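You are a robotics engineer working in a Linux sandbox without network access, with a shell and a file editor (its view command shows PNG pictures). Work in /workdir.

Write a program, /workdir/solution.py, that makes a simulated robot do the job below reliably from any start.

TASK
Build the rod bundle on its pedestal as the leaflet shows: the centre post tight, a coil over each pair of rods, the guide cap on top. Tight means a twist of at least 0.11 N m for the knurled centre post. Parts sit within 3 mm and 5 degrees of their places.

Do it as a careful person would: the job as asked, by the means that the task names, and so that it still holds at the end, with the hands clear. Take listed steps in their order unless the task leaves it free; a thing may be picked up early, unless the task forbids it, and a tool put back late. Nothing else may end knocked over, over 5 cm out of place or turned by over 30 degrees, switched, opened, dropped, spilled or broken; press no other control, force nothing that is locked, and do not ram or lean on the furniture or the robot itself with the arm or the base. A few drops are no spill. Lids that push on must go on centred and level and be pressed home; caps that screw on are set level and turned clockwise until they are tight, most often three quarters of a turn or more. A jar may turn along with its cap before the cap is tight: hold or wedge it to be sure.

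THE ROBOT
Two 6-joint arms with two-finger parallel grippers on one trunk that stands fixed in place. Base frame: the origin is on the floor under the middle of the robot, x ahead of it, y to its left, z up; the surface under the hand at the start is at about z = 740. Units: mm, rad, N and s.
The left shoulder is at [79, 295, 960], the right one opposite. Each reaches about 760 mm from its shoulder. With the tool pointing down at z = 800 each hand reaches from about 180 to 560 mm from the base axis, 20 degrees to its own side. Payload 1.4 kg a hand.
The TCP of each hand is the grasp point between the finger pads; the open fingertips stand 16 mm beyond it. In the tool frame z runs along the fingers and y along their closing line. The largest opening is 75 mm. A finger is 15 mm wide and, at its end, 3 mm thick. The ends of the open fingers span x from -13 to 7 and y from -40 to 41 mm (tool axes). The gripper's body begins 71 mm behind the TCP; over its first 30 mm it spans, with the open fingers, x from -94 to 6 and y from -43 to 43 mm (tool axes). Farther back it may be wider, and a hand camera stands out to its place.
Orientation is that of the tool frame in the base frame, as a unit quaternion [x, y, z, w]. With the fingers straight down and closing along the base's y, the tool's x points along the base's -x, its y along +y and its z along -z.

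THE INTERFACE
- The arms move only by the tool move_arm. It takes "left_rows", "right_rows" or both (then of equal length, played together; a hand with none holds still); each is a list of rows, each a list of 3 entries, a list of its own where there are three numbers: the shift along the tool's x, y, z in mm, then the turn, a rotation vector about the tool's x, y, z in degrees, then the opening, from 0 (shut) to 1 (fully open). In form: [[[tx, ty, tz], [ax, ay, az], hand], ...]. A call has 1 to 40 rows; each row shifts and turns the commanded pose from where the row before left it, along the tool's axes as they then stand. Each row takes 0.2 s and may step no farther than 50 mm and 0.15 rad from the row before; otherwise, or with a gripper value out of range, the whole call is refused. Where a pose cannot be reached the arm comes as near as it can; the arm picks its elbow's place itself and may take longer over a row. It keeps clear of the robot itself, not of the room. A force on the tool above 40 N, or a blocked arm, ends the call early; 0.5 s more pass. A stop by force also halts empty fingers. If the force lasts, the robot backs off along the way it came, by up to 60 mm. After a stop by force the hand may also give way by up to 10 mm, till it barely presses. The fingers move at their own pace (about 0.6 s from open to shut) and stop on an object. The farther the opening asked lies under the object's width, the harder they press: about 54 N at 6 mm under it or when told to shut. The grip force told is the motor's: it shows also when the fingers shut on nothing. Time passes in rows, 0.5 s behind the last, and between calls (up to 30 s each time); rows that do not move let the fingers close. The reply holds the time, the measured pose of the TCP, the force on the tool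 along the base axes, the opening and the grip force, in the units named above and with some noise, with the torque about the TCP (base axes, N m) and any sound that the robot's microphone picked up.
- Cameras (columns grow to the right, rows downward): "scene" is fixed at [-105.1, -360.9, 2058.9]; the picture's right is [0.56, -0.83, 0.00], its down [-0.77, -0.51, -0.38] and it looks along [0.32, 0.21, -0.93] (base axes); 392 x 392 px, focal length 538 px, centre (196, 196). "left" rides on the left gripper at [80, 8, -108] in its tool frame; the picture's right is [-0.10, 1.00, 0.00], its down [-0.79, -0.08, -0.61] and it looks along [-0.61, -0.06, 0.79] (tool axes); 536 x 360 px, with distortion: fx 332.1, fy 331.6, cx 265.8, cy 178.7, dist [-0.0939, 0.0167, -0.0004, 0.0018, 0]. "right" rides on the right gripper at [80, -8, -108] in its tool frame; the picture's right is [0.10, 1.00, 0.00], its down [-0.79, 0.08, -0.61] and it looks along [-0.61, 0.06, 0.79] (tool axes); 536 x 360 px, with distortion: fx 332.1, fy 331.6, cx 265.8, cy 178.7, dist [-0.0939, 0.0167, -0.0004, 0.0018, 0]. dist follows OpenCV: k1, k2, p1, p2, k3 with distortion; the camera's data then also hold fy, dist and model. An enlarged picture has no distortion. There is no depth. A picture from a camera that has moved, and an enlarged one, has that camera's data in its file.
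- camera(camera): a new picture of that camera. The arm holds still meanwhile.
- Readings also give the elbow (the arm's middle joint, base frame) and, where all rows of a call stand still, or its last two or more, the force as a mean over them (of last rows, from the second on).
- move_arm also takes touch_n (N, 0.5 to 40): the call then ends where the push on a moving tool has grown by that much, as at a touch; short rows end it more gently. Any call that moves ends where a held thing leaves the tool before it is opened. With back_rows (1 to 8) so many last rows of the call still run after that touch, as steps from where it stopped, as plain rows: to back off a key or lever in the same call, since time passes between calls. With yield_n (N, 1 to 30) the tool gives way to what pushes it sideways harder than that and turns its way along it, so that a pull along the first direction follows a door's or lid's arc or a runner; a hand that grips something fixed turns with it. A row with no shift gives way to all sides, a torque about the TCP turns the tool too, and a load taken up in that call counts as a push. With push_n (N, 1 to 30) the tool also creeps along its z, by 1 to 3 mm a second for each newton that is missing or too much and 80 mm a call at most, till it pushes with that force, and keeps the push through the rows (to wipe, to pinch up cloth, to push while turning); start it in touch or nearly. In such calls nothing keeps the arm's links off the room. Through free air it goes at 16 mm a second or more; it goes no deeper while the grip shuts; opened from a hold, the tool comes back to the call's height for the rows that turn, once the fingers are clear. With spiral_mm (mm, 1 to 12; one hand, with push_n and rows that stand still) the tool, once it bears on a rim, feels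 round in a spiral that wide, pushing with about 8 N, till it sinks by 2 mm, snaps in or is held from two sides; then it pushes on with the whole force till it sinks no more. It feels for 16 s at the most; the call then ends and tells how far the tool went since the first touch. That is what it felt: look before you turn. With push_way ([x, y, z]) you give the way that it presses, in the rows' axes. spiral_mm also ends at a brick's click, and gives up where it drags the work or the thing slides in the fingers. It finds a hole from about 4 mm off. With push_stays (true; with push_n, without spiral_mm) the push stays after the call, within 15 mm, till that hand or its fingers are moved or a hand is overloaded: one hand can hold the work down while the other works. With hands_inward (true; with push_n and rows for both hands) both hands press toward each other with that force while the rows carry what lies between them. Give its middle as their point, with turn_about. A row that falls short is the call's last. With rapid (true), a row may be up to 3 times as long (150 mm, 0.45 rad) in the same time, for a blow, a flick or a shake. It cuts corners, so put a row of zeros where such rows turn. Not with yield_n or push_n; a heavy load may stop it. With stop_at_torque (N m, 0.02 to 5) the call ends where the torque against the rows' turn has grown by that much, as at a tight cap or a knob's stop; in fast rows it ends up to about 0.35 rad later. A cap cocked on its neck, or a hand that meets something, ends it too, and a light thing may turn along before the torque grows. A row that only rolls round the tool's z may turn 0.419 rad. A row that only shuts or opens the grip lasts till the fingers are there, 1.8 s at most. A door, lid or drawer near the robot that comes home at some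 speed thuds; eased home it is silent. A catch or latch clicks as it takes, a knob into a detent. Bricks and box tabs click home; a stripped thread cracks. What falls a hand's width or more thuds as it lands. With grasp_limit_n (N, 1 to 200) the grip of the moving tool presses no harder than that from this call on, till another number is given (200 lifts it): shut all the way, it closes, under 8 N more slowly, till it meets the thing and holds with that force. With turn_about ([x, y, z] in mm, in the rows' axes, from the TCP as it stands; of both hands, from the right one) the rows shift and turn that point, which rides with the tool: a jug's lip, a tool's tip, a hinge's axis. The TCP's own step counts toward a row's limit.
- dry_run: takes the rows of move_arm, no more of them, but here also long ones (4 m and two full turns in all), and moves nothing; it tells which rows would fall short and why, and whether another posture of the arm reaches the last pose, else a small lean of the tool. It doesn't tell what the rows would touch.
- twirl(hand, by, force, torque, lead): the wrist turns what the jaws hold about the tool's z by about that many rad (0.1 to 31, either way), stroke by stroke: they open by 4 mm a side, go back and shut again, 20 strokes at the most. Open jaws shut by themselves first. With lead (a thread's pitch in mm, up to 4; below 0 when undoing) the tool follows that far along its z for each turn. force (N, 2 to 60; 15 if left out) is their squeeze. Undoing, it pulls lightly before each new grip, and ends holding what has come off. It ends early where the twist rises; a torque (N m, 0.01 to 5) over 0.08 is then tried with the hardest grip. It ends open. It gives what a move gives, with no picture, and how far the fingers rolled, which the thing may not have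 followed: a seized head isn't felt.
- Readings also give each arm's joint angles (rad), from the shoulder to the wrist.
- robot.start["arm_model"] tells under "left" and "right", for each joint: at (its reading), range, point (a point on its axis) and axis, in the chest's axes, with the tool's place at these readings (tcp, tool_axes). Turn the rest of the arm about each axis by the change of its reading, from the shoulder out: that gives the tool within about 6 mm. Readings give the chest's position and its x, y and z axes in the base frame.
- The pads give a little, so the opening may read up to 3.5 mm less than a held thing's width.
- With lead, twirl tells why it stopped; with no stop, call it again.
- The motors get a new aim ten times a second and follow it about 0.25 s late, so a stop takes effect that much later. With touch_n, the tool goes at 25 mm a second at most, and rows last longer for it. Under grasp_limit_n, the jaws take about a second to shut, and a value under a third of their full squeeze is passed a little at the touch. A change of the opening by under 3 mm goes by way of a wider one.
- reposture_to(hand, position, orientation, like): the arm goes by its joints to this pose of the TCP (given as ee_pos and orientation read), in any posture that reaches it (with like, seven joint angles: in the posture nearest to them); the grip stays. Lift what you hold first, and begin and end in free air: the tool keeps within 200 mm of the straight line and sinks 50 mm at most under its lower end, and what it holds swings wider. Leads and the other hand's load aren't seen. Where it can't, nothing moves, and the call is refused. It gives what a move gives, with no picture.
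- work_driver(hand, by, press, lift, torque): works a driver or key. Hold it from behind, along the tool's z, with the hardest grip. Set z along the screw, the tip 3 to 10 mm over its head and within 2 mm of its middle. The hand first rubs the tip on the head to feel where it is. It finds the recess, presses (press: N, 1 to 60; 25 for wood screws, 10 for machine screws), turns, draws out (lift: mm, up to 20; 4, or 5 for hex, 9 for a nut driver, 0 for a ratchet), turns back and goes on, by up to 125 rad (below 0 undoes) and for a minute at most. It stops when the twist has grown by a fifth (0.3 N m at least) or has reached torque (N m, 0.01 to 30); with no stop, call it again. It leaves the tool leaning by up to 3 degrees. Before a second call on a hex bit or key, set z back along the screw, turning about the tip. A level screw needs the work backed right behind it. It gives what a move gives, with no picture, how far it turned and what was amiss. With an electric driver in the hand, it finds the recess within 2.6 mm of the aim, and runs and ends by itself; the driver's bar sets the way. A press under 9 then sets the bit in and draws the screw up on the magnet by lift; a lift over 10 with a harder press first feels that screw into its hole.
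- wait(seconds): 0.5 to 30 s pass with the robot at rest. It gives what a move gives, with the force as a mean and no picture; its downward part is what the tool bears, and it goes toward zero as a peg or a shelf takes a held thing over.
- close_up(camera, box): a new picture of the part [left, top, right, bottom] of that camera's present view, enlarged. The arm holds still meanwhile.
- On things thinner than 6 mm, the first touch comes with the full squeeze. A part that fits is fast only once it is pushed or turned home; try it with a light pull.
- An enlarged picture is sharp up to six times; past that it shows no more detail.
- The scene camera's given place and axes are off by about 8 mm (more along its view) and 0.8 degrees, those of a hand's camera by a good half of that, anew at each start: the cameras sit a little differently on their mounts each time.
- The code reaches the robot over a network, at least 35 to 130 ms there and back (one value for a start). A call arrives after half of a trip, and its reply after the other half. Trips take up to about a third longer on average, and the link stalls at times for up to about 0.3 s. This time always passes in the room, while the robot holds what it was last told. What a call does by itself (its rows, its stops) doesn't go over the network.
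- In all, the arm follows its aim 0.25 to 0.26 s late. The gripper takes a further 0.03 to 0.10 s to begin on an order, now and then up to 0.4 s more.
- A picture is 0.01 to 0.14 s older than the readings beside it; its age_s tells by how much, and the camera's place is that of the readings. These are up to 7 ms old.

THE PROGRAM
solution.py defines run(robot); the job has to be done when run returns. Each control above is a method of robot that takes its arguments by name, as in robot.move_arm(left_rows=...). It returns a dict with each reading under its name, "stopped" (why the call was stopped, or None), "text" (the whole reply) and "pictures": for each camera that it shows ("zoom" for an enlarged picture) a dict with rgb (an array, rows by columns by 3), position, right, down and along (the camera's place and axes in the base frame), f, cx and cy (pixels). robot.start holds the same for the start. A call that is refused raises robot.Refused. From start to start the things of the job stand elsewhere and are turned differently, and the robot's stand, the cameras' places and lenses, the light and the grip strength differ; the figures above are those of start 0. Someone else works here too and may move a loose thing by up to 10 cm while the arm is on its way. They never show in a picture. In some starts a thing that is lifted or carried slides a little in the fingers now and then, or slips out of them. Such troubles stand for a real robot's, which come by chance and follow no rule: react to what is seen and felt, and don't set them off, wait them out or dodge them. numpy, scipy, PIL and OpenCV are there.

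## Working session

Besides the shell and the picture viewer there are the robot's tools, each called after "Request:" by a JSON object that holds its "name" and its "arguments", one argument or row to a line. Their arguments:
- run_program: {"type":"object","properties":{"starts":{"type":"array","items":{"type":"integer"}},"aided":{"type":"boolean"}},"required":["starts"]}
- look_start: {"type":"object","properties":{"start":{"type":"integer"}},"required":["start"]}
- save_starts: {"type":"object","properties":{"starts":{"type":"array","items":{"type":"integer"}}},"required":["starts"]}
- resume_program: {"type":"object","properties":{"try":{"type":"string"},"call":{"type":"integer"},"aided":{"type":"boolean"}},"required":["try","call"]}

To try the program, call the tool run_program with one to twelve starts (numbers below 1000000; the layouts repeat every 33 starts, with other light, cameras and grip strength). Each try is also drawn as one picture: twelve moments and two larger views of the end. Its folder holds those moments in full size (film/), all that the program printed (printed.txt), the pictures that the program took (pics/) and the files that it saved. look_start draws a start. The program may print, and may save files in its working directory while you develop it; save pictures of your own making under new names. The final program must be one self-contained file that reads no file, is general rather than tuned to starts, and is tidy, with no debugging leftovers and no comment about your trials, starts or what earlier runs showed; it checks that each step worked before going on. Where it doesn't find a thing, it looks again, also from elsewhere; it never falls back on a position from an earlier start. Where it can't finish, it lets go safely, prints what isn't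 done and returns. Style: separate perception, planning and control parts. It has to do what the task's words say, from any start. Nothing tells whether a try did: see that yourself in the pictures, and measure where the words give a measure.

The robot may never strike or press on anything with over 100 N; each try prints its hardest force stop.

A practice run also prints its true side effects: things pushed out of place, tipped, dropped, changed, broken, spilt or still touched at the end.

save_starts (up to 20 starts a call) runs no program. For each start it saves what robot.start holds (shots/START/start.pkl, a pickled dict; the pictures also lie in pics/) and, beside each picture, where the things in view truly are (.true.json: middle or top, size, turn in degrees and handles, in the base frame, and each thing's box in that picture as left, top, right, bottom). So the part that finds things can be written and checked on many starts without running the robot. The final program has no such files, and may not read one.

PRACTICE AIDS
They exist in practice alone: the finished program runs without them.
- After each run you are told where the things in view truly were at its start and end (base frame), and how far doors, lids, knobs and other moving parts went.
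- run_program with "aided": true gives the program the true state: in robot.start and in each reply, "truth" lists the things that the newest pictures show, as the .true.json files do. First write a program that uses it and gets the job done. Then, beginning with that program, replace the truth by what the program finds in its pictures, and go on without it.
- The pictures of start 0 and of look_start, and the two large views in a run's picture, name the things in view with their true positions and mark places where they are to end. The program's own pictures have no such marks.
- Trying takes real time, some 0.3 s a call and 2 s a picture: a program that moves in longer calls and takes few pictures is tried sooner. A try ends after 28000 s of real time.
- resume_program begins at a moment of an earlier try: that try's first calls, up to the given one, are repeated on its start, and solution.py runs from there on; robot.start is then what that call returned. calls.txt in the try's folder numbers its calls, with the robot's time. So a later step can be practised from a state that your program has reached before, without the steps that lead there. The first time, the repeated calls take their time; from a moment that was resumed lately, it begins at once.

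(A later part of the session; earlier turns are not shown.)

Request:
{"name": "run_program", "arguments": {
  "starts": [107,101,103,119,123,127],
  "aided": true
}}

```text
start 107: the program ran to its end; ended at 852 s after 464 calls; force stops 0; side effects: none; picture: runs/041_start107/film.png
truly, at the start (base frame, mm): rod collar middle [420.0, -125.0, 781.0], turned -89.0 degrees; blue-tipped rod middle [372.0, 312.0, 810.0], turned -88.0 degrees; blue-tipped rod middle [373.0, 274.0, 810.0], turned -88.0 degrees; blue-tipped rod middle [374.0, 236.0, 810.0], turned -88.0 degrees; blue-tipped rod middle [376.0, 198.0, 810.0], turned -88.0 degrees; blue-tipped rod middle [416.0, 314.0, 810.0], turned -88.0 degrees; blue-tipped rod middle [417.0, 276.0, 810.0], turned -88.0 degrees; blue-tipped rod middle [418.0, 238.0, 810.0], turned -88.0 degrees; blue-tipped rod middle [420.0, 200.0, 810.0], turned -88.0 degrees; tied copper coil middle [434.0, 422.0, 757.0], turned -170.0 degrees; tied copper coil middle [253.0, 192.0, 750.0], turned 114.0 degrees; tied copper coil middle [419.0, 355.0, 765.0], turned 62.0 degrees; tied copper coil middle [632.0, 444.0, 757.0], turned 176.0 degrees; guide cap middle [287.0, -124.0, 763.0], turned -109.0 degrees; knurled centre post middle [452.0, -344.0, 772.0], turned 172.0 degrees; setting pedestal middle [380.0, 40.0, 761.0], turned -90.0 degrees
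truly, at the end (base frame, mm): rod collar middle [380.0, 40.0, 805.0], turned -91.0 degrees; blue-tipped rod middle [390.0, 12.0, 846.0], turned 149.0 degrees; blue-tipped rod middle [370.0, 12.0, 846.0], turned -164.0 degrees; blue-tipped rod middle [353.0, 51.0, 846.0], turned -169.0 degrees; blue-tipped rod middle [391.0, 68.0, 846.0], turned 16.0 degrees; blue-tipped rod middle [409.0, 30.0, 846.0], turned 149.0 degrees; blue-tipped rod middle [409.0, 49.0, 846.0], turned 121.0 degrees; blue-tipped rod middle [372.0, 69.0, 846.0], turned -86.0 degrees; blue-tipped rod middle [352.0, 31.0, 846.0], turned 32.0 degrees; tied copper coil middle [409.0, 41.0, 823.0], turned 180.0 degrees; tied copper coil middle [352.0, 41.0, 823.0], turned 179.0 degrees; tied copper coil middle [380.0, 13.0, 823.0], turned -90.0 degrees; tied copper coil middle [381.0, 70.0, 823.0], turned 90.0 degrees; guide cap middle [382.0, 41.0, 907.0], turned -92.0 degrees; knurled centre post middle [380.0, 40.0, 858.0], turned -113.0 degrees; rod board middle [368.0, 255.0, 753.0], turned -88.0 degrees
coil [406.1  46.7 823.1] tilt 0.1 sc 1.00/29 [ 0.3  0.8  0.1  0.1  0.  -0.6] 1.83 True 1.00
[458 834s] confirm: coil [377.8  17.1 823. ] tilt 0.0 sc 0.00/0 [0. 0. 0. 0. 0. 0.] 5.00 True 0.00
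[458 834s] confirm: coil [377.8  75.5 823.1] tilt 0.4 sc 1.00/55 [ 1.7 -0.7  0.1 -0.3 -0.3 -0. ] 0.62 True 0.93
[458 834s] confirm: coil [349.   46.5 822.8] tilt 0.1 sc 0.93/41 [ 0.1 -1.4 -0.2 -0.  -0.1 -1.6] 0.88 True 0.73
[458 834s] confirm: cap [379.   46.9 907.2] tilt 0.3 sc 0.93/149 [ 1.6  1.4  0.2 -0.2 -0.3 -2.1] 0.31 True 0.72
[459 840s] arrived: 11 11 [ 2.7  0.3 -3.7]
[460 844s] arrived: 14 16 [-0.2 -0.5  0.7]
[461 844s] see: pedestal [378.   44.7 755.8] tilt 0.3 sc 0.99/104 [ 0.5 -0.8 -0.2 -0.3 -0.   0. ]
[461 844s] see: collar [377.6  45.9 804.8] tilt 0.7 sc 0.95/101 [ 0.1  0.5 -0.6  0.4  0.   0. ]
[461 844s] confirm: coil [406.2  46.5 822.9] tilt 0.0 sc 1.00/21 [ 0.3  0.7 -0.1 -0.   0.  -1.4] 1.35 True 0.95
[461 844s] confirm: coil [377.7  18.3 823.3] tilt 0.3 sc 0.98/55 [-1.2 -0.1  0.3  0.2  0.2 -0.6] 0.58 True 0.97
[461 844s] confirm: coil [377.8  75.5 823.1] tilt 0.4 sc 0.00/0 [ 1.7 -0.7  0.1 -0.3 -0.3 -0. ] 0.65 True 1.00
[461 844s] confirm: coil [349.3  46.1 822.6] tilt 0.2 sc 1.00/38 [-0.2 -1.  -0.4  0.   0.2 -0.8] 0.57 True 0.94
[461 844s] confirm: cap [379.4  46.4 906.8] tilt 0.2 sc 0.96/45 [ 1.9  0.9 -0.2 -0.  -0.2 -2.1] 0.35 True 0.74
[462 848s] arrived: 5 6 [-0.7  0.5  1. ]
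[463 848s] see: pedestal [379.4  44.1 755.8] tilt 0.4 sc 0.98/100 [ 1.8 -1.4 -0.2 -0.1 -0.4 -0.1]
[463 848s] see: collar [377.   46.3 804.7] tilt 0.4 sc 0.94/101 [-0.5  0.9 -0.7  0.3  0.5  0. ]
[463 848s] confirm: coil [406.5  46.5 822.7] tilt 0.3 sc 0.98/57 [ 0.6  0.7 -0.3  0.2 -0.2 -1.3] 0.61 True 0.94
[463 848s] confirm: coil [377.8  18.6 823.1] tilt 0.2 sc 1.00/41 [-1.4 -0.   0.1  0.2  0.1 -0.5] 0.46 True 0.90
[463 848s] confirm: coil [377.8  75.5 823.1] tilt 0.4 sc 0.00/0 [ 1.7 -0.7  0.1 -0.3 -0.3 -0. ] 0.65 True 1.00
[463 848s] confirm: coil [349.3  46.2 822.7] tilt 0.3 sc 1.00/23 [-0.2 -1.1 -0.3 -0.1  0.3 -0.8] 0.60 True 1.00
[463 848s] confirm: cap [379.1  46.2 907.2] tilt 0.2 sc 0.92/160 [ 1.7  0.8  0.2  0.2 -0.2 -2.2] 0.23 True 0.50
[463 848s] final: coil [ 0.6  0.7 -0. ] -1.25
[463 848s] final: coil [-1.4 -0.   0. ] -0.49
[463 848s] final: coil [ 1.7 -0.7  0. ] -0.05
[463 848s] final: coil [-0.2 -1.1 -0. ] -0.80
[463 848s] final: cap [1.7 0.8 0. ] -2.19
[464 852s] arrived: 17 17 [ 0.5  1.8 -1.4]
BUILT
real 1275 sim 852.3 calls 464 {'move_arm': 1029, 'close_up': 123}

start 101: the program ran to its end; ended at 1131 s after 655 calls; force stops 0; side effects: none; picture: runs/041_start101/film.png
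truly, at the start (base frame, mm): rod collar middle [235.0, -226.0, 772.0], turned -23.0 degrees; blue-tipped rod middle [404.0, 201.0, 810.0], turned -93.0 degrees; blue-tipped rod middle [403.0, 163.0, 810.0], turned -93.0 degrees; blue-tipped rod middle [401.0, 125.0, 810.0], turned -93.0 degrees; blue-tipped rod middle [399.0, 87.0, 810.0], turned -93.0 degrees; blue-tipped rod middle [448.0, 199.0, 810.0], turned -93.0 degrees; blue-tipped rod middle [447.0, 161.0, 810.0], turned -93.0 degrees; blue-tipped rod middle [445.0, 123.0, 810.0], turned -93.0 degrees; blue-tipped rod middle [443.0, 85.0, 810.0], turned -93.0 degrees; tied copper coil middle [443.0, 302.0, 757.0], turned 53.0 degrees; tied copper coil middle [404.0, 417.0, 757.0], turned 174.0 degrees; tied copper coil middle [253.0, 179.0, 757.0], turned -24.0 degrees; tied copper coil middle [502.0, 203.0, 761.0], turned -101.0 degrees; guide cap middle [505.0, -480.0, 757.0], turned -126.0 degrees; knurled centre post middle [448.0, -196.0, 780.0], turned 152.0 degrees; rod board middle [396.0, 144.0, 753.0], turned -93.0 degrees
truly, at the end (base frame, mm): rod collar middle [380.0, -60.0, 805.0], turned -91.0 degrees; blue-tipped rod middle [370.0, -31.0, 846.0], turned 124.0 degrees; blue-tipped rod middle [351.0, -69.0, 846.0], turned -57.0 degrees; blue-tipped rod middle [370.0, -88.0, 846.0], turned -169.0 degrees; blue-tipped rod middle [389.0, -88.0, 846.0], turned -144.0 degrees; blue-tipped rod middle [359.0, -132.0, 744.0], turned -120.0 degrees; blue-tipped rod middle [390.0, -32.0, 846.0], turned -53.0 degrees; blue-tipped rod middle [408.0, -50.0, 846.0], turned -94.0 degrees; blue-tipped rod middle [408.0, -70.0, 846.0], turned -58.0 degrees; tied copper coil middle [379.0, -88.0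, 823.0], turned 92.0 degrees; tied copper coil middle [379.0, -33.0, 823.0], turned 89.0 degrees; tied copper coil middle [409.0, -60.0, 823.0], turned 0.0 degrees; tied copper coil middle [351.0, -61.0, 823.0], turned 180.0 degrees; guide cap middle [380.0, -60.0, 907.0], turned -90.0 degrees; knurled centre post middle [380.0, -60.0, 858.0], turned 121.0 degrees; collar board middle [393.0, -291.0, 749.0], turned -89.0 degrees
t 0.0 sc 0.00/0 [0. 0. 0. 0. 0. 0.] 5.00 True 0.90
[649 1110s] confirm: coil [381.1 -93.8 822.8] tilt 0.2 sc 0.90/19 [ 0.2 -0.7 -0.2  0.  -0.2  2.1] 0.85 True 1.00
[649 1110s] confirm: coil [381.4 -37.6 822.5] tilt 0.2 sc 1.00/29 [-0.7  1.  -0.5 -0.1  0.2 -0.1] 0.90 True 0.95
[649 1110s] confirm: coil [352.7 -65.9 822.7] tilt 0.1 sc 0.96/47 [ 1.1  0.9 -0.3  0.   0.1 -0.5] 0.43 True 0.93
[649 1110s] confirm: cap [381.4 -65.5 907. ] tilt 0.2 sc 0.90/69 [-0.7 -0.3  0.   0.1 -0.1  0. ] 0.22 True 0.77
[650 1119s] arrived: 22 31 [ 1.5 -1.   0.3]
[651 1119s] see: pedestal [381.3 -65.9 755.2] tilt 0.3 sc 0.98/96 [-0.8 -0.6 -0.8 -0.2  0.2 -0.1]
[651 1119s] see: collar [381.9 -64.4 805. ] tilt 0.7 sc 0.99/97 [-0.1  0.8 -0.3  0.4  0.2 -0. ]
[651 1119s] confirm: coil [411.3 -65.4 823. ] tilt 0.1 sc 0.97/35 [ 0.8  0.   0.  -0.1 -0.1 -0.7] 0.96 True 0.86
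[651 1119s] confirm: coil [381.2 -93.9 822.6] tilt 0.2 sc 1.00/40 [ 0.3 -0.6 -0.4  0.1 -0.2  2.4] 0.49 True 1.00
[651 1119s] confirm: coil [381.4 -37.6 822.5] tilt 0.2 sc 0.00/0 [-0.7  1.  -0.5 -0.1  0.2 -0.1] 0.92 True 0.18
[651 1119s] confirm: coil [352.8 -66.  822.5] tilt 0.2 sc 1.00/24 [ 0.9  1.  -0.5 -0.   0.2 -0.4] 0.46 True 0.92
[651 1119s] confirm: cap [381.5 -65.6 906.8] tilt 0.2 sc 0.92/72 [-0.5 -0.3 -0.2  0.2 -0.1  0. ] 0.22 True 0.51
[652 1125s] arrived: 16 17 [ 1.9  3.  -0.6]
[653 1128s] arrived: 12 12 [-3.1 -0.5  2.1]
[654 1128s] see: pedestal [383.1 -63.8 756.1] tilt 0.3 sc 0.99/106 [ 0.9  1.3  0.1  0.2 -0.2  0.1]
[654 1128s] see: collar [381.8 -65.8 804.7] tilt 0.4 sc 0.99/97 [-0.2 -0.6 -0.5 -0.6 -0.1  0. ]
[654 1128s] confirm: coil [411.4 -64.8 822.7] tilt 0.2 sc 1.00/37 [ 1.   0.7 -0.3 -0.  -0.2 -1.1] 0.72 True 0.96
[654 1128s] confirm: coil [381.2 -93.9 822.6] tilt 0.2 sc 0.00/0 [ 0.3 -0.6 -0.4  0.1 -0.2  2.4] 0.53 True 1.00
[654 1128s] confirm: coil [381.3 -37.8 822.9] tilt 0.1 sc 0.96/55 [-0.9  1.1 -0.1  0.   0.1 -0.7] 0.50 True 0.91
[654 1128s] confirm: coil [352.7 -65.9 822.5] tilt 0.2 sc 1.00/23 [ 1.   0.9 -0.5  0.   0.2 -0.3] 0.46 True 0.52
[654 1128s] confirm: cap [381.8 -65.5 906.8] tilt 0.1 sc 0.95/126 [-0.3 -0.3 -0.2  0.1  0.1 -0.1] 0.19 True 0.68
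[654 1128s] final: coil [ 1.   0.7 -0. ] -1.11
[654 1128s] final: coil [ 0.3 -0.6 -0. ] 2.39
[654 1128s] final: coil [-0.9  1.1 -0. ] -0.74
[654 1128s] final: coil [ 1.   0.9 -0. ] -0.31
[654 1128s] final: cap [-0.3 -0.3 -0. ] -0.11
[655 1131s] arrived: 12 12 [ 1.7 -2.  -2.8]
BUILT
real 1697 sim 1131.3 calls 655 {'move_arm': 1336, 'close_up': 193}

start 103: the program ran to its end; ended at 1140 s after 559 calls; force stops 0; side effects: none; picture: runs/041_start103/film.png
truly, at the start (base frame, mm): rod collar middle [277.0, -281.0, 780.0], turned -21.0 degrees; blue-tipped rod middle [386.0, 212.0, 810.0], turned -90.0 degrees; blue-tipped rod middle [386.0, 174.0, 810.0], turned -90.0 degrees; blue-tipped rod middle [386.0, 136.0, 810.0], turned -90.0 degrees; blue-tipped rod middle [386.0, 98.0, 810.0], turned -90.0 degrees; blue-tipped rod middle [430.0, 212.0, 810.0], turned -90.0 degrees; blue-tipped rod middle [430.0, 174.0, 810.0], turned -90.0 degrees; blue-tipped rod middle [430.0, 136.0, 810.0], turned -90.0 degrees; blue-tipped rod middle [430.0, 98.0, 810.0], turned -90.0 degrees; tied copper coil middle [193.0, 129.0, 757.0], turned -138.0 degrees; tied copper coil middle [299.0, 124.0, 765.0], turned -48.0 degrees; tied copper coil middle [224.0, -136.0, 757.0], turned 9.0 degrees; tied copper coil middle [450.0, 272.0, 761.0], turned 180.0 degrees; guide cap middle [525.0, -413.0, 757.0], turned 31.0 degrees; knurled centre post middle [249.0, -420.0, 772.0], turned 93.0 degrees; rod board middle [380.0, 155.0, 753.0], turned -90.0 degrees
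truly, at the end (base frame, mm): rod collar middle [380.0, -60.0, 805.0], turned -1.0 degrees; blue-tipped rod middle [352.0, -50.0, 846.0], turned 89.0 degrees; blue-tipped rod middle [352.0, -69.0, 846.0], turned -58.0 degrees; blue-tipped rod middle [370.0, -88.0, 846.0], turned -12.0 degrees; blue-tipped rod middle [390.0, -88.0, 846.0], turned -150.0 degrees; blue-tipped rod middle [371.0, -31.0, 846.0], turned -80.0 degrees; blue-tipped rod middle [390.0, -32.0, 846.0], turned -46.0 degrees; blue-tipped rod middle [409.0, -51.0, 846.0], turned -92.0 degrees; blue-tipped rod middle [408.0, -70.0, 846.0], turned -57.0 degrees; tied copper coil middle [350.0, -60.0, 823.0], turned 178.0 degrees; tied copper coil middle [407.0, -61.0, 823.0], turned -180.0 degrees; tied copper coil middle [379.0, -32.0, 823.0], turned -89.0 degrees; tied copper coil middle [380.0, -86.0, 823.0], turned 90.0 degrees; guide cap middle [381.0, -60.0, 907.0], turned 89.0 degrees; knurled centre post middle [380.0, -60.0, 858.0], turned 93.0 degrees; collar board middle [361.0, -272.0, 749.0], turned -97.0 degrees
 -0.7 -0.3  0.2 -0.   0.5] 0.52 True 0.94
[543 1108s] confirm: coil [373.  -89.  822.6] tilt 0.4 sc 0.00/0 [-0.7 -0.8 -0.4 -0.   0.4  3.4] 0.52 True 1.00
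[543 1108s] confirm: coil [372.8 -33.4 822.9] tilt 0.1 sc 1.00/39 [-0.4  1.2 -0.1 -0.  -0.1  1.7] 0.78 True 0.91
[543 1108s] confirm: coil [343.7 -61.2 822.9] tilt 0.3 sc 0.00/0 [ 1.9  0.  -0.1 -0.2 -0.2 -1.4] 0.62 True 0.80
[543 1108s] confirm: cap [375.2 -62.4 907. ] tilt 0.4 sc 0.90/190 [ 1.3 -1.   0.   0.4  0.1 -0.7] 0.25 True 0.45
[544 1113s] arrived: 9 12 [ 3.   1.1 -0.2]
[545 1113s] see: pedestal [374.1 -62.2 756.5] tilt 0.3 sc 0.99/82 [ 0.2 -1.   0.5  0.2  0.2  0. ]
[545 1113s] see: collar [374.3 -61.9 804.1] tilt 0.3 sc 0.95/104 [ 0.5 -0.5 -1.2 -0.8 -0.4  0. ]
[545 1113s] confirm: coil [401.3 -62.2 822.7] tilt 0.2 sc 1.00/13 [-1.  -0.7 -0.3  0.2 -0.   0.4] 0.55 True 0.92
[545 1113s] confirm: coil [373.  -89.  822.6] tilt 0.4 sc 0.00/0 [-0.7 -0.8 -0.4 -0.   0.4  3.4] 0.52 True 0.00
[545 1113s] confirm: coil [372.6 -33.5 822.9] tilt 0.2 sc 1.00/60 [-0.5  1.4 -0.1 -0.1 -0.2  1.6] 0.44 True 0.96
[545 1113s] confirm: coil [343.6 -61.2 822.8] tilt 0.4 sc 1.00/49 [ 1.9 -0.1 -0.2 -0.2 -0.3 -1.4] 0.49 True 0.82
[545 1113s] confirm: cap [375.4 -61.9 907. ] tilt 0.3 sc 0.89/155 [ 1.4 -0.6  0.   0.2  0.1 -0.6] 0.19 True 0.66
[545 1113s] final: coil [-1.1 -0.7 -0. ] 0.47
[546 1117s] arrived: 13 13 [-1.   0.8  0.9]
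[546 1117s] push: right 2.41 [ 0.  1. -0.] 1.30 [ 0.   0.5 -0.9] [-1.  0. -0.]
[547 1121s] arrived: 10 12 [ 3.1 -1.7  0.1]
[549 1123s] see: pedestal [374.9 -61.2 755.2] tilt 0.2 sc 0.95/55 [ 1.   0.3 -0.8 -0.2 -0.   0. ]
[549 1123s] see: collar [374.1 -60.9 805.1] tilt 0.7 sc 0.94/84 [ 0.3  0.5 -0.3 -0.1 -0.5 -0. ]
[549 1123s] see: coil [372.8 -89.  822.4] tilt 0.2 sc 0.85/29 [-0.  -0.2 -0.1  0.1 -0.1 -0.1]
[554 1128s] pushed: [1.1 0.6 0.6] [-1.8 -0.3  1.7]
[557 1137s] arrived: 16 18 [-0.5 -1.  -0.3]
[558 1137s] see: pedestal [373.8 -61.8 754.9] tilt 0.3 sc 1.00/66 [-0.  -0.3 -1.1 -0.2  0.2 -0.1]
[558 1137s] see: collar [374.3 -61.1 805. ] tilt 0.7 sc 0.95/95 [ 0.5  0.3 -0.4 -0.2 -0.6 -0. ]
[558 1137s] confirm: coil [373.2 -88.  823. ] tilt 0.3 sc 1.00/58 [-1.7 -0.6  0.  -0.2  0.3 -0.1] 0.64 True 0.96
[558 1137s] final: coil [-1.7 -0.6  0. ] -0.12
[558 1137s] final: coil [-0.5  1.4 -0. ] 1.60
[558 1137s] final: coil [ 1.9 -0.1 -0. ] -1.41
[558 1137s] final: cap [ 1.4 -0.6  0. ] -0.60
[559 1140s] arrived: 10 11 [-2.7  0.4 -1.1]
BUILT
real 1659 sim 1140.4 calls 559 {'move_arm': 1330, 'close_up': 151}

start 119: the program ran to its end; ended at 1080 s after 582 calls; force stops 0; side effects: none; picture: runs/041_start119/film.png
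truly, at the start (base frame, mm): rod collar middle [333.0, -395.0, 772.0], turned -73.0 degrees; blue-tipped rod middle [486.0, 162.0, 810.0], turned -90.0 degrees; blue-tipped rod middle [486.0, 124.0, 810.0], turned -90.0 degrees; blue-tipped rod middle [486.0, 86.0, 810.0], turned -90.0 degrees; blue-tipped rod middle [486.0, 48.0, 810.0], turned -90.0 degrees; blue-tipped rod middle [530.0, 162.0, 810.0], turned -90.0 degrees; blue-tipped rod middle [530.0, 124.0, 810.0], turned -90.0 degrees; blue-tipped rod middle [530.0, 86.0, 810.0], turned -90.0 degrees; blue-tipped rod middle [530.0, 48.0, 810.0], turned -90.0 degrees; tied copper coil middle [423.0, 290.0, 757.0], turned -176.0 degrees; tied copper coil middle [617.0, 269.0, 757.0], turned 164.0 degrees; tied copper coil middle [327.0, -78.0, 757.0], turned -1.0 degrees; tied copper coil middle [595.0, 32.0, 750.0], turned 147.0 degrees; guide cap middle [583.0, -423.0, 763.0], turned 99.0 degrees; knurled centre post middle [351.0, -227.0, 772.0], turned 117.0 degrees; setting pedestal middle [480.0, -110.0, 761.0], turned -90.0 degrees
truly, at the end (base frame, mm): rod collar middle [480.0, -110.0, 805.0], turned -90.0 degrees; blue-tipped rod middle [508.0, -100.0, 846.0], turned -102.0 degrees; blue-tipped rod middle [470.0, -138.0, 846.0], turned -121.0 degrees; blue-tipped rod middle [490.0, -138.0, 846.0], turned -123.0 degrees; blue-tipped rod middle [508.0, -120.0, 846.0], turned -35.0 degrees; blue-tipped rod middle [490.0, -81.0, 846.0], turned -45.0 degrees; blue-tipped rod middle [451.0, -120.0, 846.0], turned -45.0 degrees; blue-tipped rod middle [451.0, -100.0, 846.0], turned -147.0 degrees; blue-tipped rod middle [470.0, -82.0, 846.0], turned -100.0 degrees; tied copper coil middle [480.0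, -137.0, 823.0], turned 91.0 degrees; tied copper coil middle [481.0, -82.0, 823.0], turned 91.0 degrees; tied copper coil middle [509.0, -109.0, 823.0], turned -3.0 degrees; tied copper coil middle [449.0, -110.0, 823.0], turned 179.0 degrees; guide cap middle [481.0, -109.0, 907.0], turned 90.0 degrees; knurled centre post middle [480.0, -110.0, 858.0], turned 73.0 degrees; collar board middle [497.0, -322.0, 749.0], turned -96.0 degrees
 0.75 True 0.72
[576 1063s] confirm: coil [ 486.9 -131.4  822.6] tilt 0.1 sc 0.00/0 [-0.9  0.6 -0.4 -0.  -0.1  0.9] 0.53 True 1.00
[576 1063s] confirm: coil [487.1 -76.2 822.8] tilt 0.3 sc 1.00/34 [-0.7 -1.2 -0.2 -0.2  0.1 -0. ] 0.55 True 0.98
[576 1063s] confirm: coil [ 455.5 -104.7  822.8] tilt 0.3 sc 1.00/18 [ 2.2  0.6 -0.2 -0.1  0.3 -1.2] 0.45 True 0.94
[576 1063s] confirm: cap [ 486.7 -103.9  907.3] tilt 0.3 sc 0.93/74 [ 0.6  0.   0.3  0.3 -0.1  0.1] 0.31 True 0.75
[577 1067s] arrived: 5 5 [ 0.8 -0.2 -2.9]
[578 1067s] see: pedestal [ 486.8 -103.4  756.3] tilt 0.1 sc 1.00/59 [0.7 0.5 0.3 0.1 0.1 0.2]
[578 1067s] see: collar [ 486.5 -104.7  804.3] tilt 0.5 sc 0.99/104 [ 0.4 -0.8 -1.  -0.7 -0.2 -0. ]
[578 1067s] confirm: coil [ 515.6 -102.8  822.9] tilt 0.2 sc 1.00/24 [ 1.2  1.  -0.1  0.1 -0.2 -2.1] 0.75 True 0.79
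[578 1067s] confirm: coil [ 486.9 -131.4  822.6] tilt 0.1 sc 0.00/0 [-0.9  0.6 -0.4 -0.  -0.1  0.9] 0.53 True 1.00
[578 1067s] confirm: coil [487.1 -76.  822.9] tilt 0.4 sc 0.98/53 [-0.5 -1.2 -0.1 -0.4 -0.1  0.2] 0.44 True 0.96
[578 1067s] confirm: coil [ 455.5 -104.5  822.8] tilt 0.3 sc 0.98/61 [ 2.3  0.4 -0.2 -0.2  0.2 -1.3] 0.39 True 0.91
[578 1067s] confirm: cap [ 486.7 -103.6  907.2] tilt 0.3 sc 0.92/140 [ 0.6  0.4  0.2  0.2 -0.2  0.1] 0.22 True 0.62
[579 1072s] arrived: 14 14 [-0.9 -0.1  3.6]
[580 1076s] arrived: 15 15 [ 1.1  0.5 -1. ]
[581 1076s] see: pedestal [ 486.4 -104.2  755.7] tilt 0.3 sc 0.97/115 [ 0.2 -0.3 -0.3 -0.1 -0.3  0.1]
[581 1076s] see: collar [ 485.8 -103.3  805.5] tilt 0.5 sc 0.93/95 [-0.3  0.6  0.1  0.1  0.3 -0. ]
[581 1076s] confirm: coil [ 515.4 -102.7  822.9] tilt 0.3 sc 1.00/34 [ 0.9  1.  -0.1  0.2 -0.3 -2.3] 0.58 True 0.74
[581 1076s] confirm: coil [ 486.9 -131.3  822.5] tilt 0.2 sc 1.00/31 [-1.   0.6 -0.5  0.2 -0.   1. ] 0.45 True 0.97
[581 1076s] confirm: coil [487.1 -76.  822.9] tilt 0.4 sc 0.00/0 [-0.5 -1.2 -0.1 -0.4 -0.1  0.2] 0.48 True 1.00
[581 1076s] confirm: coil [ 455.7 -104.7  822.6] tilt 0.5 sc 1.00/30 [ 2.   0.5 -0.4 -0.4  0.2 -1. ] 0.40 True 0.90
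[581 1076s] confirm: cap [ 486.8 -103.7  906.9] tilt 0.5 sc 0.82/68 [ 0.7  0.3 -0.1  0.4 -0.3  0.1] 0.30 True 0.41
[581 1076s] final: coil [ 0.9  1.  -0. ] -2.30
[581 1076s] final: coil [-1.   0.6 -0. ] 1.01
[581 1076s] final: coil [-0.5 -1.2 -0. ] 0.20
[581 1076s] final: coil [ 2.   0.5 -0. ] -1.00
[581 1076s] final: cap [ 0.7  0.3 -0. ] 0.07
[582 1080s] arrived: 15 15 [ 2.1 -0.8 -0.7]
BUILT
real 1546 sim 1080.1 calls 582 {'move_arm': 1232, 'close_up': 137}

start 123: the program ran to its end; ended at 979 s after 530 calls; force stops 0; side effects: none; picture: runs/041_start123/film.png
truly, at the start (base frame, mm): rod collar middle [508.0, -323.0, 780.0], turned -131.0 degrees; blue-tipped rod middle [436.0, 262.0, 810.0], turned -90.0 degrees; blue-tipped rod middle [436.0, 224.0, 810.0], turned -90.0 degrees; blue-tipped rod middle [436.0, 186.0, 810.0], turned -90.0 degrees; blue-tipped rod middle [436.0, 148.0, 810.0], turned -90.0 degrees; blue-tipped rod middle [480.0, 262.0, 810.0], turned -90.0 degrees; blue-tipped rod middle [480.0, 224.0, 810.0], turned -90.0 degrees; blue-tipped rod middle [480.0, 186.0, 810.0], turned -90.0 degrees; blue-tipped rod middle [480.0, 148.0, 810.0], turned -90.0 degrees; tied copper coil middle [543.0, 188.0, 750.0], turned -174.0 degrees; tied copper coil middle [390.0, 437.0, 757.0], turned 105.0 degrees; tied copper coil middle [318.0, 203.0, 757.0], turned -83.0 degrees; tied copper coil middle [317.0, 112.0, 757.0], turned -21.0 degrees; guide cap middle [287.0, -163.0, 757.0], turned 2.0 degrees; knurled centre post middle [473.0, -161.0, 780.0], turned 177.0 degrees; setting pedestal middle [430.0, -10.0, 761.0], turned -90.0 degrees
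truly, at the end (base frame, mm): rod collar middle [430.0, -10.0, 805.0], turned -91.0 degrees; blue-tipped rod middle [401.0, -19.0, 846.0], turned 168.0 degrees; blue-tipped rod middle [440.0, 18.0, 846.0], turned 89.0 degrees; blue-tipped rod middle [458.0, -1.0, 846.0], turned -103.0 degrees; blue-tipped rod middle [458.0, -20.0, 846.0], turned -78.0 degrees; blue-tipped rod middle [420.0, -38.0, 846.0], turned -82.0 degrees; blue-tipped rod middle [439.0, -39.0, 846.0], turned -33.0 degrees; tied copper coil middle [400.0, -10.0, 823.0], turned 179.0 degrees; tied copper coil middle [456.0, -10.0, 823.0], turned 1.0 degrees; tied copper coil middle [428.0, -37.0, 823.0], turned -91.0 degrees; tied copper coil middle [431.0, 17.0, 823.0], turned 89.0 degrees; guide cap middle [429.0, -10.0, 907.0], turned 90.0 degrees; knurled centre post middle [430.0, -10.0, 858.0], turned -165.0 degrees; rod board middle [430.0, 205.0, 753.0], turned -90.0 degrees; collar board middle [448.0, -250.0, 749.0], turned -93.0 degrees
60.2  -4.5 823.2] tilt 0.3 sc 1.00/29 [-2.   0.2  0.2  0.1 -0.2 -2. ] 1.29 True 0.80
[524 959s] confirm: coil [432.3 -32.5 822.7] tilt 0.3 sc 1.00/31 [-0.7 -1.7 -0.3  0.3 -0.  -1.9] 0.58 True 1.00
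[524 959s] confirm: coil [434.8  22.6 822.7] tilt 0.3 sc 0.00/0 [-1.  -1.2 -0.3 -0.2 -0.2  1. ] 0.96 True 1.00
[524 959s] confirm: coil [403.8  -4.9 822.6] tilt 0.5 sc 1.00/36 [ 1.6 -0.2 -0.4 -0.3  0.4 -1.3] 0.49 True 0.83
[524 959s] confirm: cap [431.9  -5.3 906.9] tilt 0.5 sc 0.96/132 [-1.8 -0.4 -0.1  0.2 -0.4  0.2] 0.40 True 0.50
[525 965s] arrived: 16 16 [-2.7  0.5 -3.5]
[526 969s] arrived: 14 16 [0.9 0.4 0.8]
[527 969s] see: pedestal [434.5  -5.8 756.3] tilt 0.2 sc 0.99/70 [ 0.6 -1.   0.3  0.1 -0.1 -0.1]
[527 969s] see: collar [433.7  -5.2 804.5] tilt 0.6 sc 0.98/93 [-0.1 -0.3 -0.9 -0.8  0.2 -0. ]
[527 969s] confirm: coil [459.9  -4.5 823.2] tilt 0.1 sc 1.00/22 [-2.3  0.1  0.2  0.1 -0.  -0.9] 0.91 True 1.00
[527 969s] confirm: coil [432.3 -32.5 822.7] tilt 0.3 sc 0.00/0 [-0.7 -1.7 -0.3  0.3 -0.  -1.9] 0.61 True 0.00
[527 969s] confirm: coil [434.7  22.1 823. ] tilt 0.3 sc 1.00/50 [-1.4 -1.1 -0.  -0.3 -0.1 -0.4] 0.52 True 0.97
[527 969s] confirm: coil [403.7  -5.1 822.7] tilt 0.7 sc 1.00/25 [ 1.7  0.  -0.3 -0.3  0.7 -1.3] 0.48 True 0.92
[527 969s] confirm: cap [432.4  -5.3 907. ] tilt 0.3 sc 0.85/138 [-1.4 -0.4 -0.   0.2 -0.3  0.2] 0.19 True 0.68
[528 974s] arrived: 11 13 [2.7 2.3 3.7]
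[529 974s] see: pedestal [433.7  -4.6 755.1] tilt 0.3 sc 0.98/104 [-0.2  0.3 -0.9  0.1 -0.3 -0.1]
[529 974s] see: collar [433.2  -5.9 804.8] tilt 0.2 sc 0.93/103 [-0.6 -1.  -0.6 -0.4  0.6 -0. ]
[529 974s] confirm: coil [460.2  -4.6 823.2] tilt 0.1 sc 1.00/53 [-2.   0.1  0.2 -0.1  0.1  0.2] 0.57 True 0.94
[529 974s] confirm: coil [432.3 -32.5 822.7] tilt 0.3 sc 0.00/0 [-0.7 -1.7 -0.3  0.3 -0.  -1.9] 0.61 True 0.00
[529 974s] confirm: coil [434.5  22.2 823.1] tilt 0.5 sc 1.00/31 [-1.3 -0.9  0.1 -0.5 -0.2 -0.7] 0.49 True 0.93
[529 974s] confirm: coil [403.6  -5.  822.8] tilt 0.7 sc 0.65/11 [ 1.8 -0.  -0.2 -0.3  0.6 -1.2] 0.52 True 0.76
[529 974s] confirm: cap [432.2  -5.1 907.3] tilt 0.7 sc 0.87/83 [-1.5 -0.2  0.3  0.3 -0.7  0.2] 0.28 True 0.45
[529 974s] final: coil [-2.   0.1  0. ] 0.19
[529 974s] final: coil [-0.7 -1.7 -0. ] -1.92
[529 974s] final: coil [-1.3 -0.9  0. ] -0.67
[529 974s] final: coil [ 1.7  0.  -0. ] -1.27
[529 974s] final: cap [-1.5 -0.2  0. ] 0.25
[530 979s] arrived: 18 18 [ 2.3  0.1 -3.2]
BUILT
real 1444 sim 978.6 calls 530 {'move_arm': 1160, 'close_up': 114}

start 127: the program ran to its end; ended at 129 s after 81 calls; force stops 0; side effects: none; picture: runs/041_start127/film.png
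truly, at the start (base frame, mm): rod collar middle [257.0, -354.0, 772.0], turned 69.0 degrees; blue-tipped rod middle [386.0, 212.0, 810.0], turned -90.0 degrees; blue-tipped rod middle [386.0, 174.0, 810.0], turned -90.0 degrees; blue-tipped rod middle [386.0, 136.0, 810.0], turned -90.0 degrees; blue-tipped rod middle [386.0, 98.0, 810.0], turned -90.0 degrees; blue-tipped rod middle [430.0, 212.0, 810.0], turned -90.0 degrees; blue-tipped rod middle [430.0, 174.0, 810.0], turned -90.0 degrees; blue-tipped rod middle [430.0, 136.0, 810.0], turned -90.0 degrees; blue-tipped rod middle [430.0, 98.0, 810.0], turned -90.0 degrees; tied copper coil middle [493.0, 208.0, 750.0], turned 11.0 degrees; tied copper coil middle [229.0, 172.0, 757.0], turned 78.0 degrees; tied copper coil middle [252.0, -50.0, 757.0], turned 140.0 degrees; tied copper coil middle [596.0, 238.0, 757.0], turned -7.0 degrees; guide cap middle [241.0, -142.0, 757.0], turned -173.0 degrees; knurled centre post middle [395.0, -382.0, 780.0], turned -31.0 degrees; setting pedestal middle [380.0, -60.0, 761.0], turned -90.0 degrees
truly, at the end (base frame, mm): rod collar middle [380.0, -60.0, 805.0], turned 180.0 degrees; blue-tipped rod middle [386.0, 212.0, 810.0], turned -90.0 degrees; blue-tipped rod middle [386.0, 174.0, 810.0], turned -90.0 degrees; blue-tipped rod middle [386.0, 136.0, 810.0], turned -90.0 degrees; blue-tipped rod middle [386.0, 98.0, 810.0], turned -90.0 degrees; blue-tipped rod middle [430.0, 212.0, 810.0], turned -90.0 degrees; blue-tipped rod middle [430.0, 174.0, 810.0], turned -90.0 degrees; blue-tipped rod middle [430.0, 136.0, 810.0], turned -90.0 degrees; blue-tipped rod middle [430.0, 98.0, 810.0], turned -90.0 degrees; tied copper coil middle [493.0, 208.0,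 750.0], turned 11.0 degrees; tied copper coil middle [229.0, 172.0, 757.0], turned 78.0 degrees; tied copper coil middle [252.0, -50.0, 757.0], turned 140.0 degrees; tied copper coil middle [596.0, 238.0, 757.0], turned -7.0 degrees; guide cap middle [241.0, -142.0, 757.0], turned -173.0 degrees; knurled centre post middle [395.0, -382.0, 780.0], turned -31.0 degrees; rod board middle [380.0, 155.0, 753.0], turned -90.0 degrees
3]
[58 93s] above: collar [ 256.4 -356.7  772.8] tilt 1.0 sc 0.88/252 [ 0.3 -0.5 -0.   0.1  0.3 -0.3]
[63 98s] closed: 23.40 [ 0.3 -0.4 -0.8  0.4 -0.2  0.3]
[65 101s] place: collar [383.6 -61.9 806. ] 0 0.60
[66 106s] arrived: 20 22 [ 3.5 -0.1  1.4]
[67 106s] held: collar [385.1 -63.5 837. ] tilt 0.1 sc 0.88/204 [ 1.4 -0.1 -0.3  0.1  0.1  0.2]
[67 106s] see: pedestal [383.8 -63.1 754.9] tilt 0.2 sc 1.00/48 [ 0.3 -1.1 -1.1 -0.2 -0.   0.2]
[68 108s] peck: [3.9 2.  0.7] [3.8 1.1 2.2]
[69 108s] held: collar [386.8 -61.4 813.4] tilt 0.4 sc 0.85/196 [-0. -0.  0.  0. -0.  0.]
[69 108s] see: pedestal [383.6 -63.2 755. ] tilt 0.5 sc 1.00/57 [ 0.2 -1.2 -1.  -0.3  0.4 -0.2]
[69 108s] miss: [ 3.3  1.7 -0. ] -0.38 False False
[70 110s] peck: [-2.5  0.3 -0.2] [1.  0.5 2.2]
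[71 110s] held: collar [380.7 -63.2 813.1] tilt 0.1 sc 0.86/198 [-0.  0.  0.  0. -0.  0.]
[71 110s] see: pedestal [383.5 -63.4 754.7] tilt 0.5 sc 1.00/68 [ 0.  -1.4 -1.3 -0.4  0.4 -0.1]
[71 110s] miss: [-3. -0. -0.] -0.19 False False
[72 113s] peck: [-0.4  0.9 -7. ] [-3.5 -1.8 -4. ]
[73 114s] sink: [0.1 0.7 0.7] 0.00 [0.7 1.4 2.2]
[77 117s] see: pedestal [383.3 -62.3 755.8] tilt 0.3 sc 1.00/77 [-0.2 -0.4 -0.2 -0.2  0.2  0. ]
[77 117s] confirm: collar [383.2 -62.2 805.4] tilt 0.5 sc 0.88/255 [-0.4 -0.3 -0.1  0.3 -0.4 -0.4] 0.16 True 0.65
checkpoint 77
[78 127s] arrived: 30 30 [5.5 4.4 3.2]
[79 127s] inspect: post [ 795.6 -641.1  764.6] tilt 64.2 sc 0.52/57
[79 127s] inspect: post [ 795.6 -641.1  764.6] tilt 64.2 sc 0.52/57
[80 129s] arrived: 5 5 [-4.5 -1.3 -6.6]
[81 129s] inspect1: post [ 791.  -634.   763.6] tilt 117.8 sc 0.53/110
[81 129s] inspect2: post [ 791.  -634.   763.6] tilt 117.8 sc 0.53/110
Setback: the post is out of the fingers' reach
Setback: the post is out of the fingers' reach
Setback: the post is out of the fingers' reach
Setback: the post is out of the fingers' reach
Setback: the post is out of the fingers' reach
Setback: the post is out of the fingers' reach
Setback: the post is out of the fingers' reach
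Traceback (most recent call last):
  File "solution.py", line 2947, in run
    rest(job)
    ~~~~^^^^^
  File "solution.py", line 2922, in rest
    job.persist(job.screw_on if shape is POST else job.fit,seat); checkpoint(job)
    ~~~~~~~~~~~^^^^^^^^^^^^^^^^^^^^^^^^^^^^^^^^^^^^^^^^^^^^^^^^^
  File "solution.py", line 2795, in persist
    raise Unfinished(reason)
<run_path>.Unfinished: the post is out of the fingers' reach
real 181 sim 129.4 calls 81 {'move_arm': 122, 'close_up': 37}
```

```bash
cd /workdir; for r in 107 101 103 119 123; do echo == $r; grep -n "Setback\|STOP\|grounded\|push:" runs/041_start$r/printed.txt | cut -c1-200; done; echo; grep -v " see: \| tip: \| held: \|confirm\|arrived" runs/041_start127/printed.txt | head -30 | cut -c1-150
```

```text
== 107
83:   [128] move_arm {'rapid': True, 'stop_at_torque': 0.08} STOP: stopped in row 6 (left hand): the torque grew by the amount asked; the commanded pose is now the measured one | left joints allow a t
363:[406 744s] push: left 2.30 [ 0.2 -1.  -0. ] 2.62 [ 0.3 -0.4 -0.9] [-0.8 -0.6 -0. ]
400:[443 807s] push: right 1.73 [0.9 0.3 0. ] 3.13 [ 0.5  0.1 -0.8] [-0.7 -0.6 -0.5]
== 101
23:Setback: the right camera's views of the pedestal don't agree
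46:Setback: the right camera's views of the pedestal don't agree
127:   [201] move_arm {'rapid': True, 'stop_at_torque': 0.08} STOP: stopped in row 8 (right hand): the torque grew by the amount asked; the commanded pose is now the measured one | right joints allow 
416:Setback: the rod isn't in its place
489:Setback: the rod isn't in its place
580:[583 1000s] push: left 2.81 [-1.  -0.1 -0. ] 2.60 [-0.  -0.5 -0.8] [-0.9 -0.3  0.3]
== 103
23:Setback: the right camera's views of the pedestal don't agree
75:   [103] move_arm {} STOP: stopped in row 3 (right hand): the held thing left the tool; the commanded pose is now the measured one | right joints allow a turn about the tool's z of: [3.84, -0.524] 
76:Setback: stopped in row 3 (right hand): the held thing left the tool; the commanded pose is now the measured one
116:   [177] move_arm {'rapid': True, 'stop_at_torque': 0.08} STOP: stopped in row 8 (right hand): the torque grew by the amount asked; the commanded pose is now the measured one | right joints allow 
335:[397 754s] push: right 2.08 [ 0.  1. -0.] 3.01 [-0.2  0.4 -0.9] [-0.4  0.8  0.5]
352:Setback: the fingers missed the coil
388:[463 917s] push: left -13.04 [ 0.3 -1.   0. ] 60.00 [-0.5 -0.1 -0.8] [-0.2 -1.   0.3]
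394:Setback: the coil can't be taken as it lies
487:[546 1117s] push: right 2.41 [ 0.  1. -0.] 1.30 [ 0.   0.5 -0.9] [-1.  0. -0.]
== 119
51:Setback: the collar isn't where it was
97:   [139] move_arm {'rapid': True, 'stop_at_torque': 0.08} STOP: stopped in row 13 (right hand): the torque grew by the amount asked; the commanded pose is now the measured one | right joints allow 
318:[373 653s] push: left 4.21 [-0.5 -0.8 -0. ] 2.68 [-0.1 -0.9 -0.5] [-0.1  0.5 -0.9]
358:[423 754s] push: right 2.06 [-0.  1.  0.] 1.16 [-0.   0.5 -0.8] [-0.4  0.8  0.5]
404:[479 867s] push: left 14.90 [-0.3 -1.   0. ] 60.00 [ 0.4 -0.2 -0.9] [-0.5 -0.9 -0. ]
410:Setback: the coil can't be taken as it lies
415:[494 896s] push: left 70.56 [0.3 1.  0. ] 60.00 [ 0.4 -0.4 -0.8] [-0.8  0.3 -0.5]
421:Setback: the coil can't be taken as it lies
== 123
84:   [141] move_arm {'rapid': True, 'stop_at_torque': 0.08} STOP: stopped in row 14 (left hand): the torque grew by the amount asked; the commanded pose is now the measured one | left joints allow a 
273:[345 584s] push: left 3.75 [-1. -0. -0.] 1.23 [ 0.  -0.7 -0.8] [-0.7  0.6 -0.5]
288:[360 610s] push: right 3.62 [-1. -0. -0.] 1.17 [-0.   0.5 -0.8] [-0.9  0.3  0.3]
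298:[372 633s] push: right 2.83 [-1. -0. -0.] 1.27 [-0.   0.5 -0.8] [-0.9  0.3  0.3]
328:[409 709s] push: right 1.87 [0.9 0.4 0. ] 3.16 [ 0.2  0.5 -0.8] [-1.   0.  -0.3]
367:Setback: the coil isn't seen where it was
375:Setback: the coil isn't where it was

[12 16s] fingers: 1.00 [ 1.  -1.9 -1. ]
[24 33s] fingers: 1.00 [-3.4 -2.8  0.1]
[38 58s] calibrated: right 10 pedestal [382.2 -60.3 756. ] tilt 0.0 sc 0.97/0
[53 83s] calibrated: left 17 pedestal [383.6 -61.9 756. ] tilt 0.0 sc 1.00/0
checkpoint 53
[53 83s] stock: pedestal [383.6 -61.9 756. ] tilt 0.0 sc 1.00/0
[53 83s] stock: leaflet [633.2 -84.3 873.4] tilt 0.0 sc 0.00/0
[53 83s] stock: collar [ 257.4 -355.5  773.5] tilt 1.5 sc 0.90/270
[53 83s] stock: post [ 798.5 -645.9  766.2] tilt 64.7 sc 0.83/44
[53 83s] stock: cap [ 245.4 -138.1  761.2] tilt 0.6 sc 0.90/225
[53 83s] stock: coil [496.2 201.4 754.7] tilt 94.3 sc 0.76/58
[53 83s] stock: coil [257.4 -46.  762. ] tilt 1.2 sc 0.91/69
[53 83s] stock: coil [605.3 230.8 755. ] tilt 86.9 sc 0.93/71
[53 83s] stock: coil [236.  166.9 760.7] tilt 2.8 sc 1.00/76
[53 83s] stock: rack [413.7 150.2 757.9] tilt 0.3 sc 0.94/78
[56 90s] inspect: collar [ 256.3 -356.1  772.8] tilt 1.3 sc 0.87/246
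[56 90s] inspect: collar [ 256.3 -356.1  772.7] tilt 1.3 sc 0.87/248
[56 90s] inspect: collar [ 256.3 -356.1  772.7] tilt 1.3 sc 0.87/248
[56 90s] grasp: right cost 2.4 w 24/48 pitch 10 h 13 collar [ 256.3 -356.1  772.7] tilt 1.3 sc 0.87/270
[58 93s] above: collar [ 256.4 -356.7  772.8] tilt 1.0 sc 0.88/252 [ 0.3 -0.5 -0.   0.1  0.3 -0.3]
[63 98s] closed: 23.40 [ 0.3 -0.4 -0.8  0.4 -0.2  0.3]
[65 101s] place: collar [383.6 -61.9 806. ] 0 0.60
[68 108s] peck: [3.9 2.  0.7] [3.8 1.1 2.2]
[69 108s] miss: [ 3.3  1.7 -0. ] -0.38 False False
[70 110s] peck: [-2.5  0.3 -0.2] [1.  0.5 2.2]
[71 110s] miss: [-3. -0. -0.] -0.19 False False
[72 113s] peck: [-0.4  0.9 -7. ] [-3.5 -1.8 -4. ]
[73 114s] sink: [0.1 0.7 0.7] 0.00 [0.7 1.4 2.2]
checkpoint 77
[79 127s] inspect: post [ 795.6 -641.1  764.6] tilt 64.2 sc 0.52/57
```

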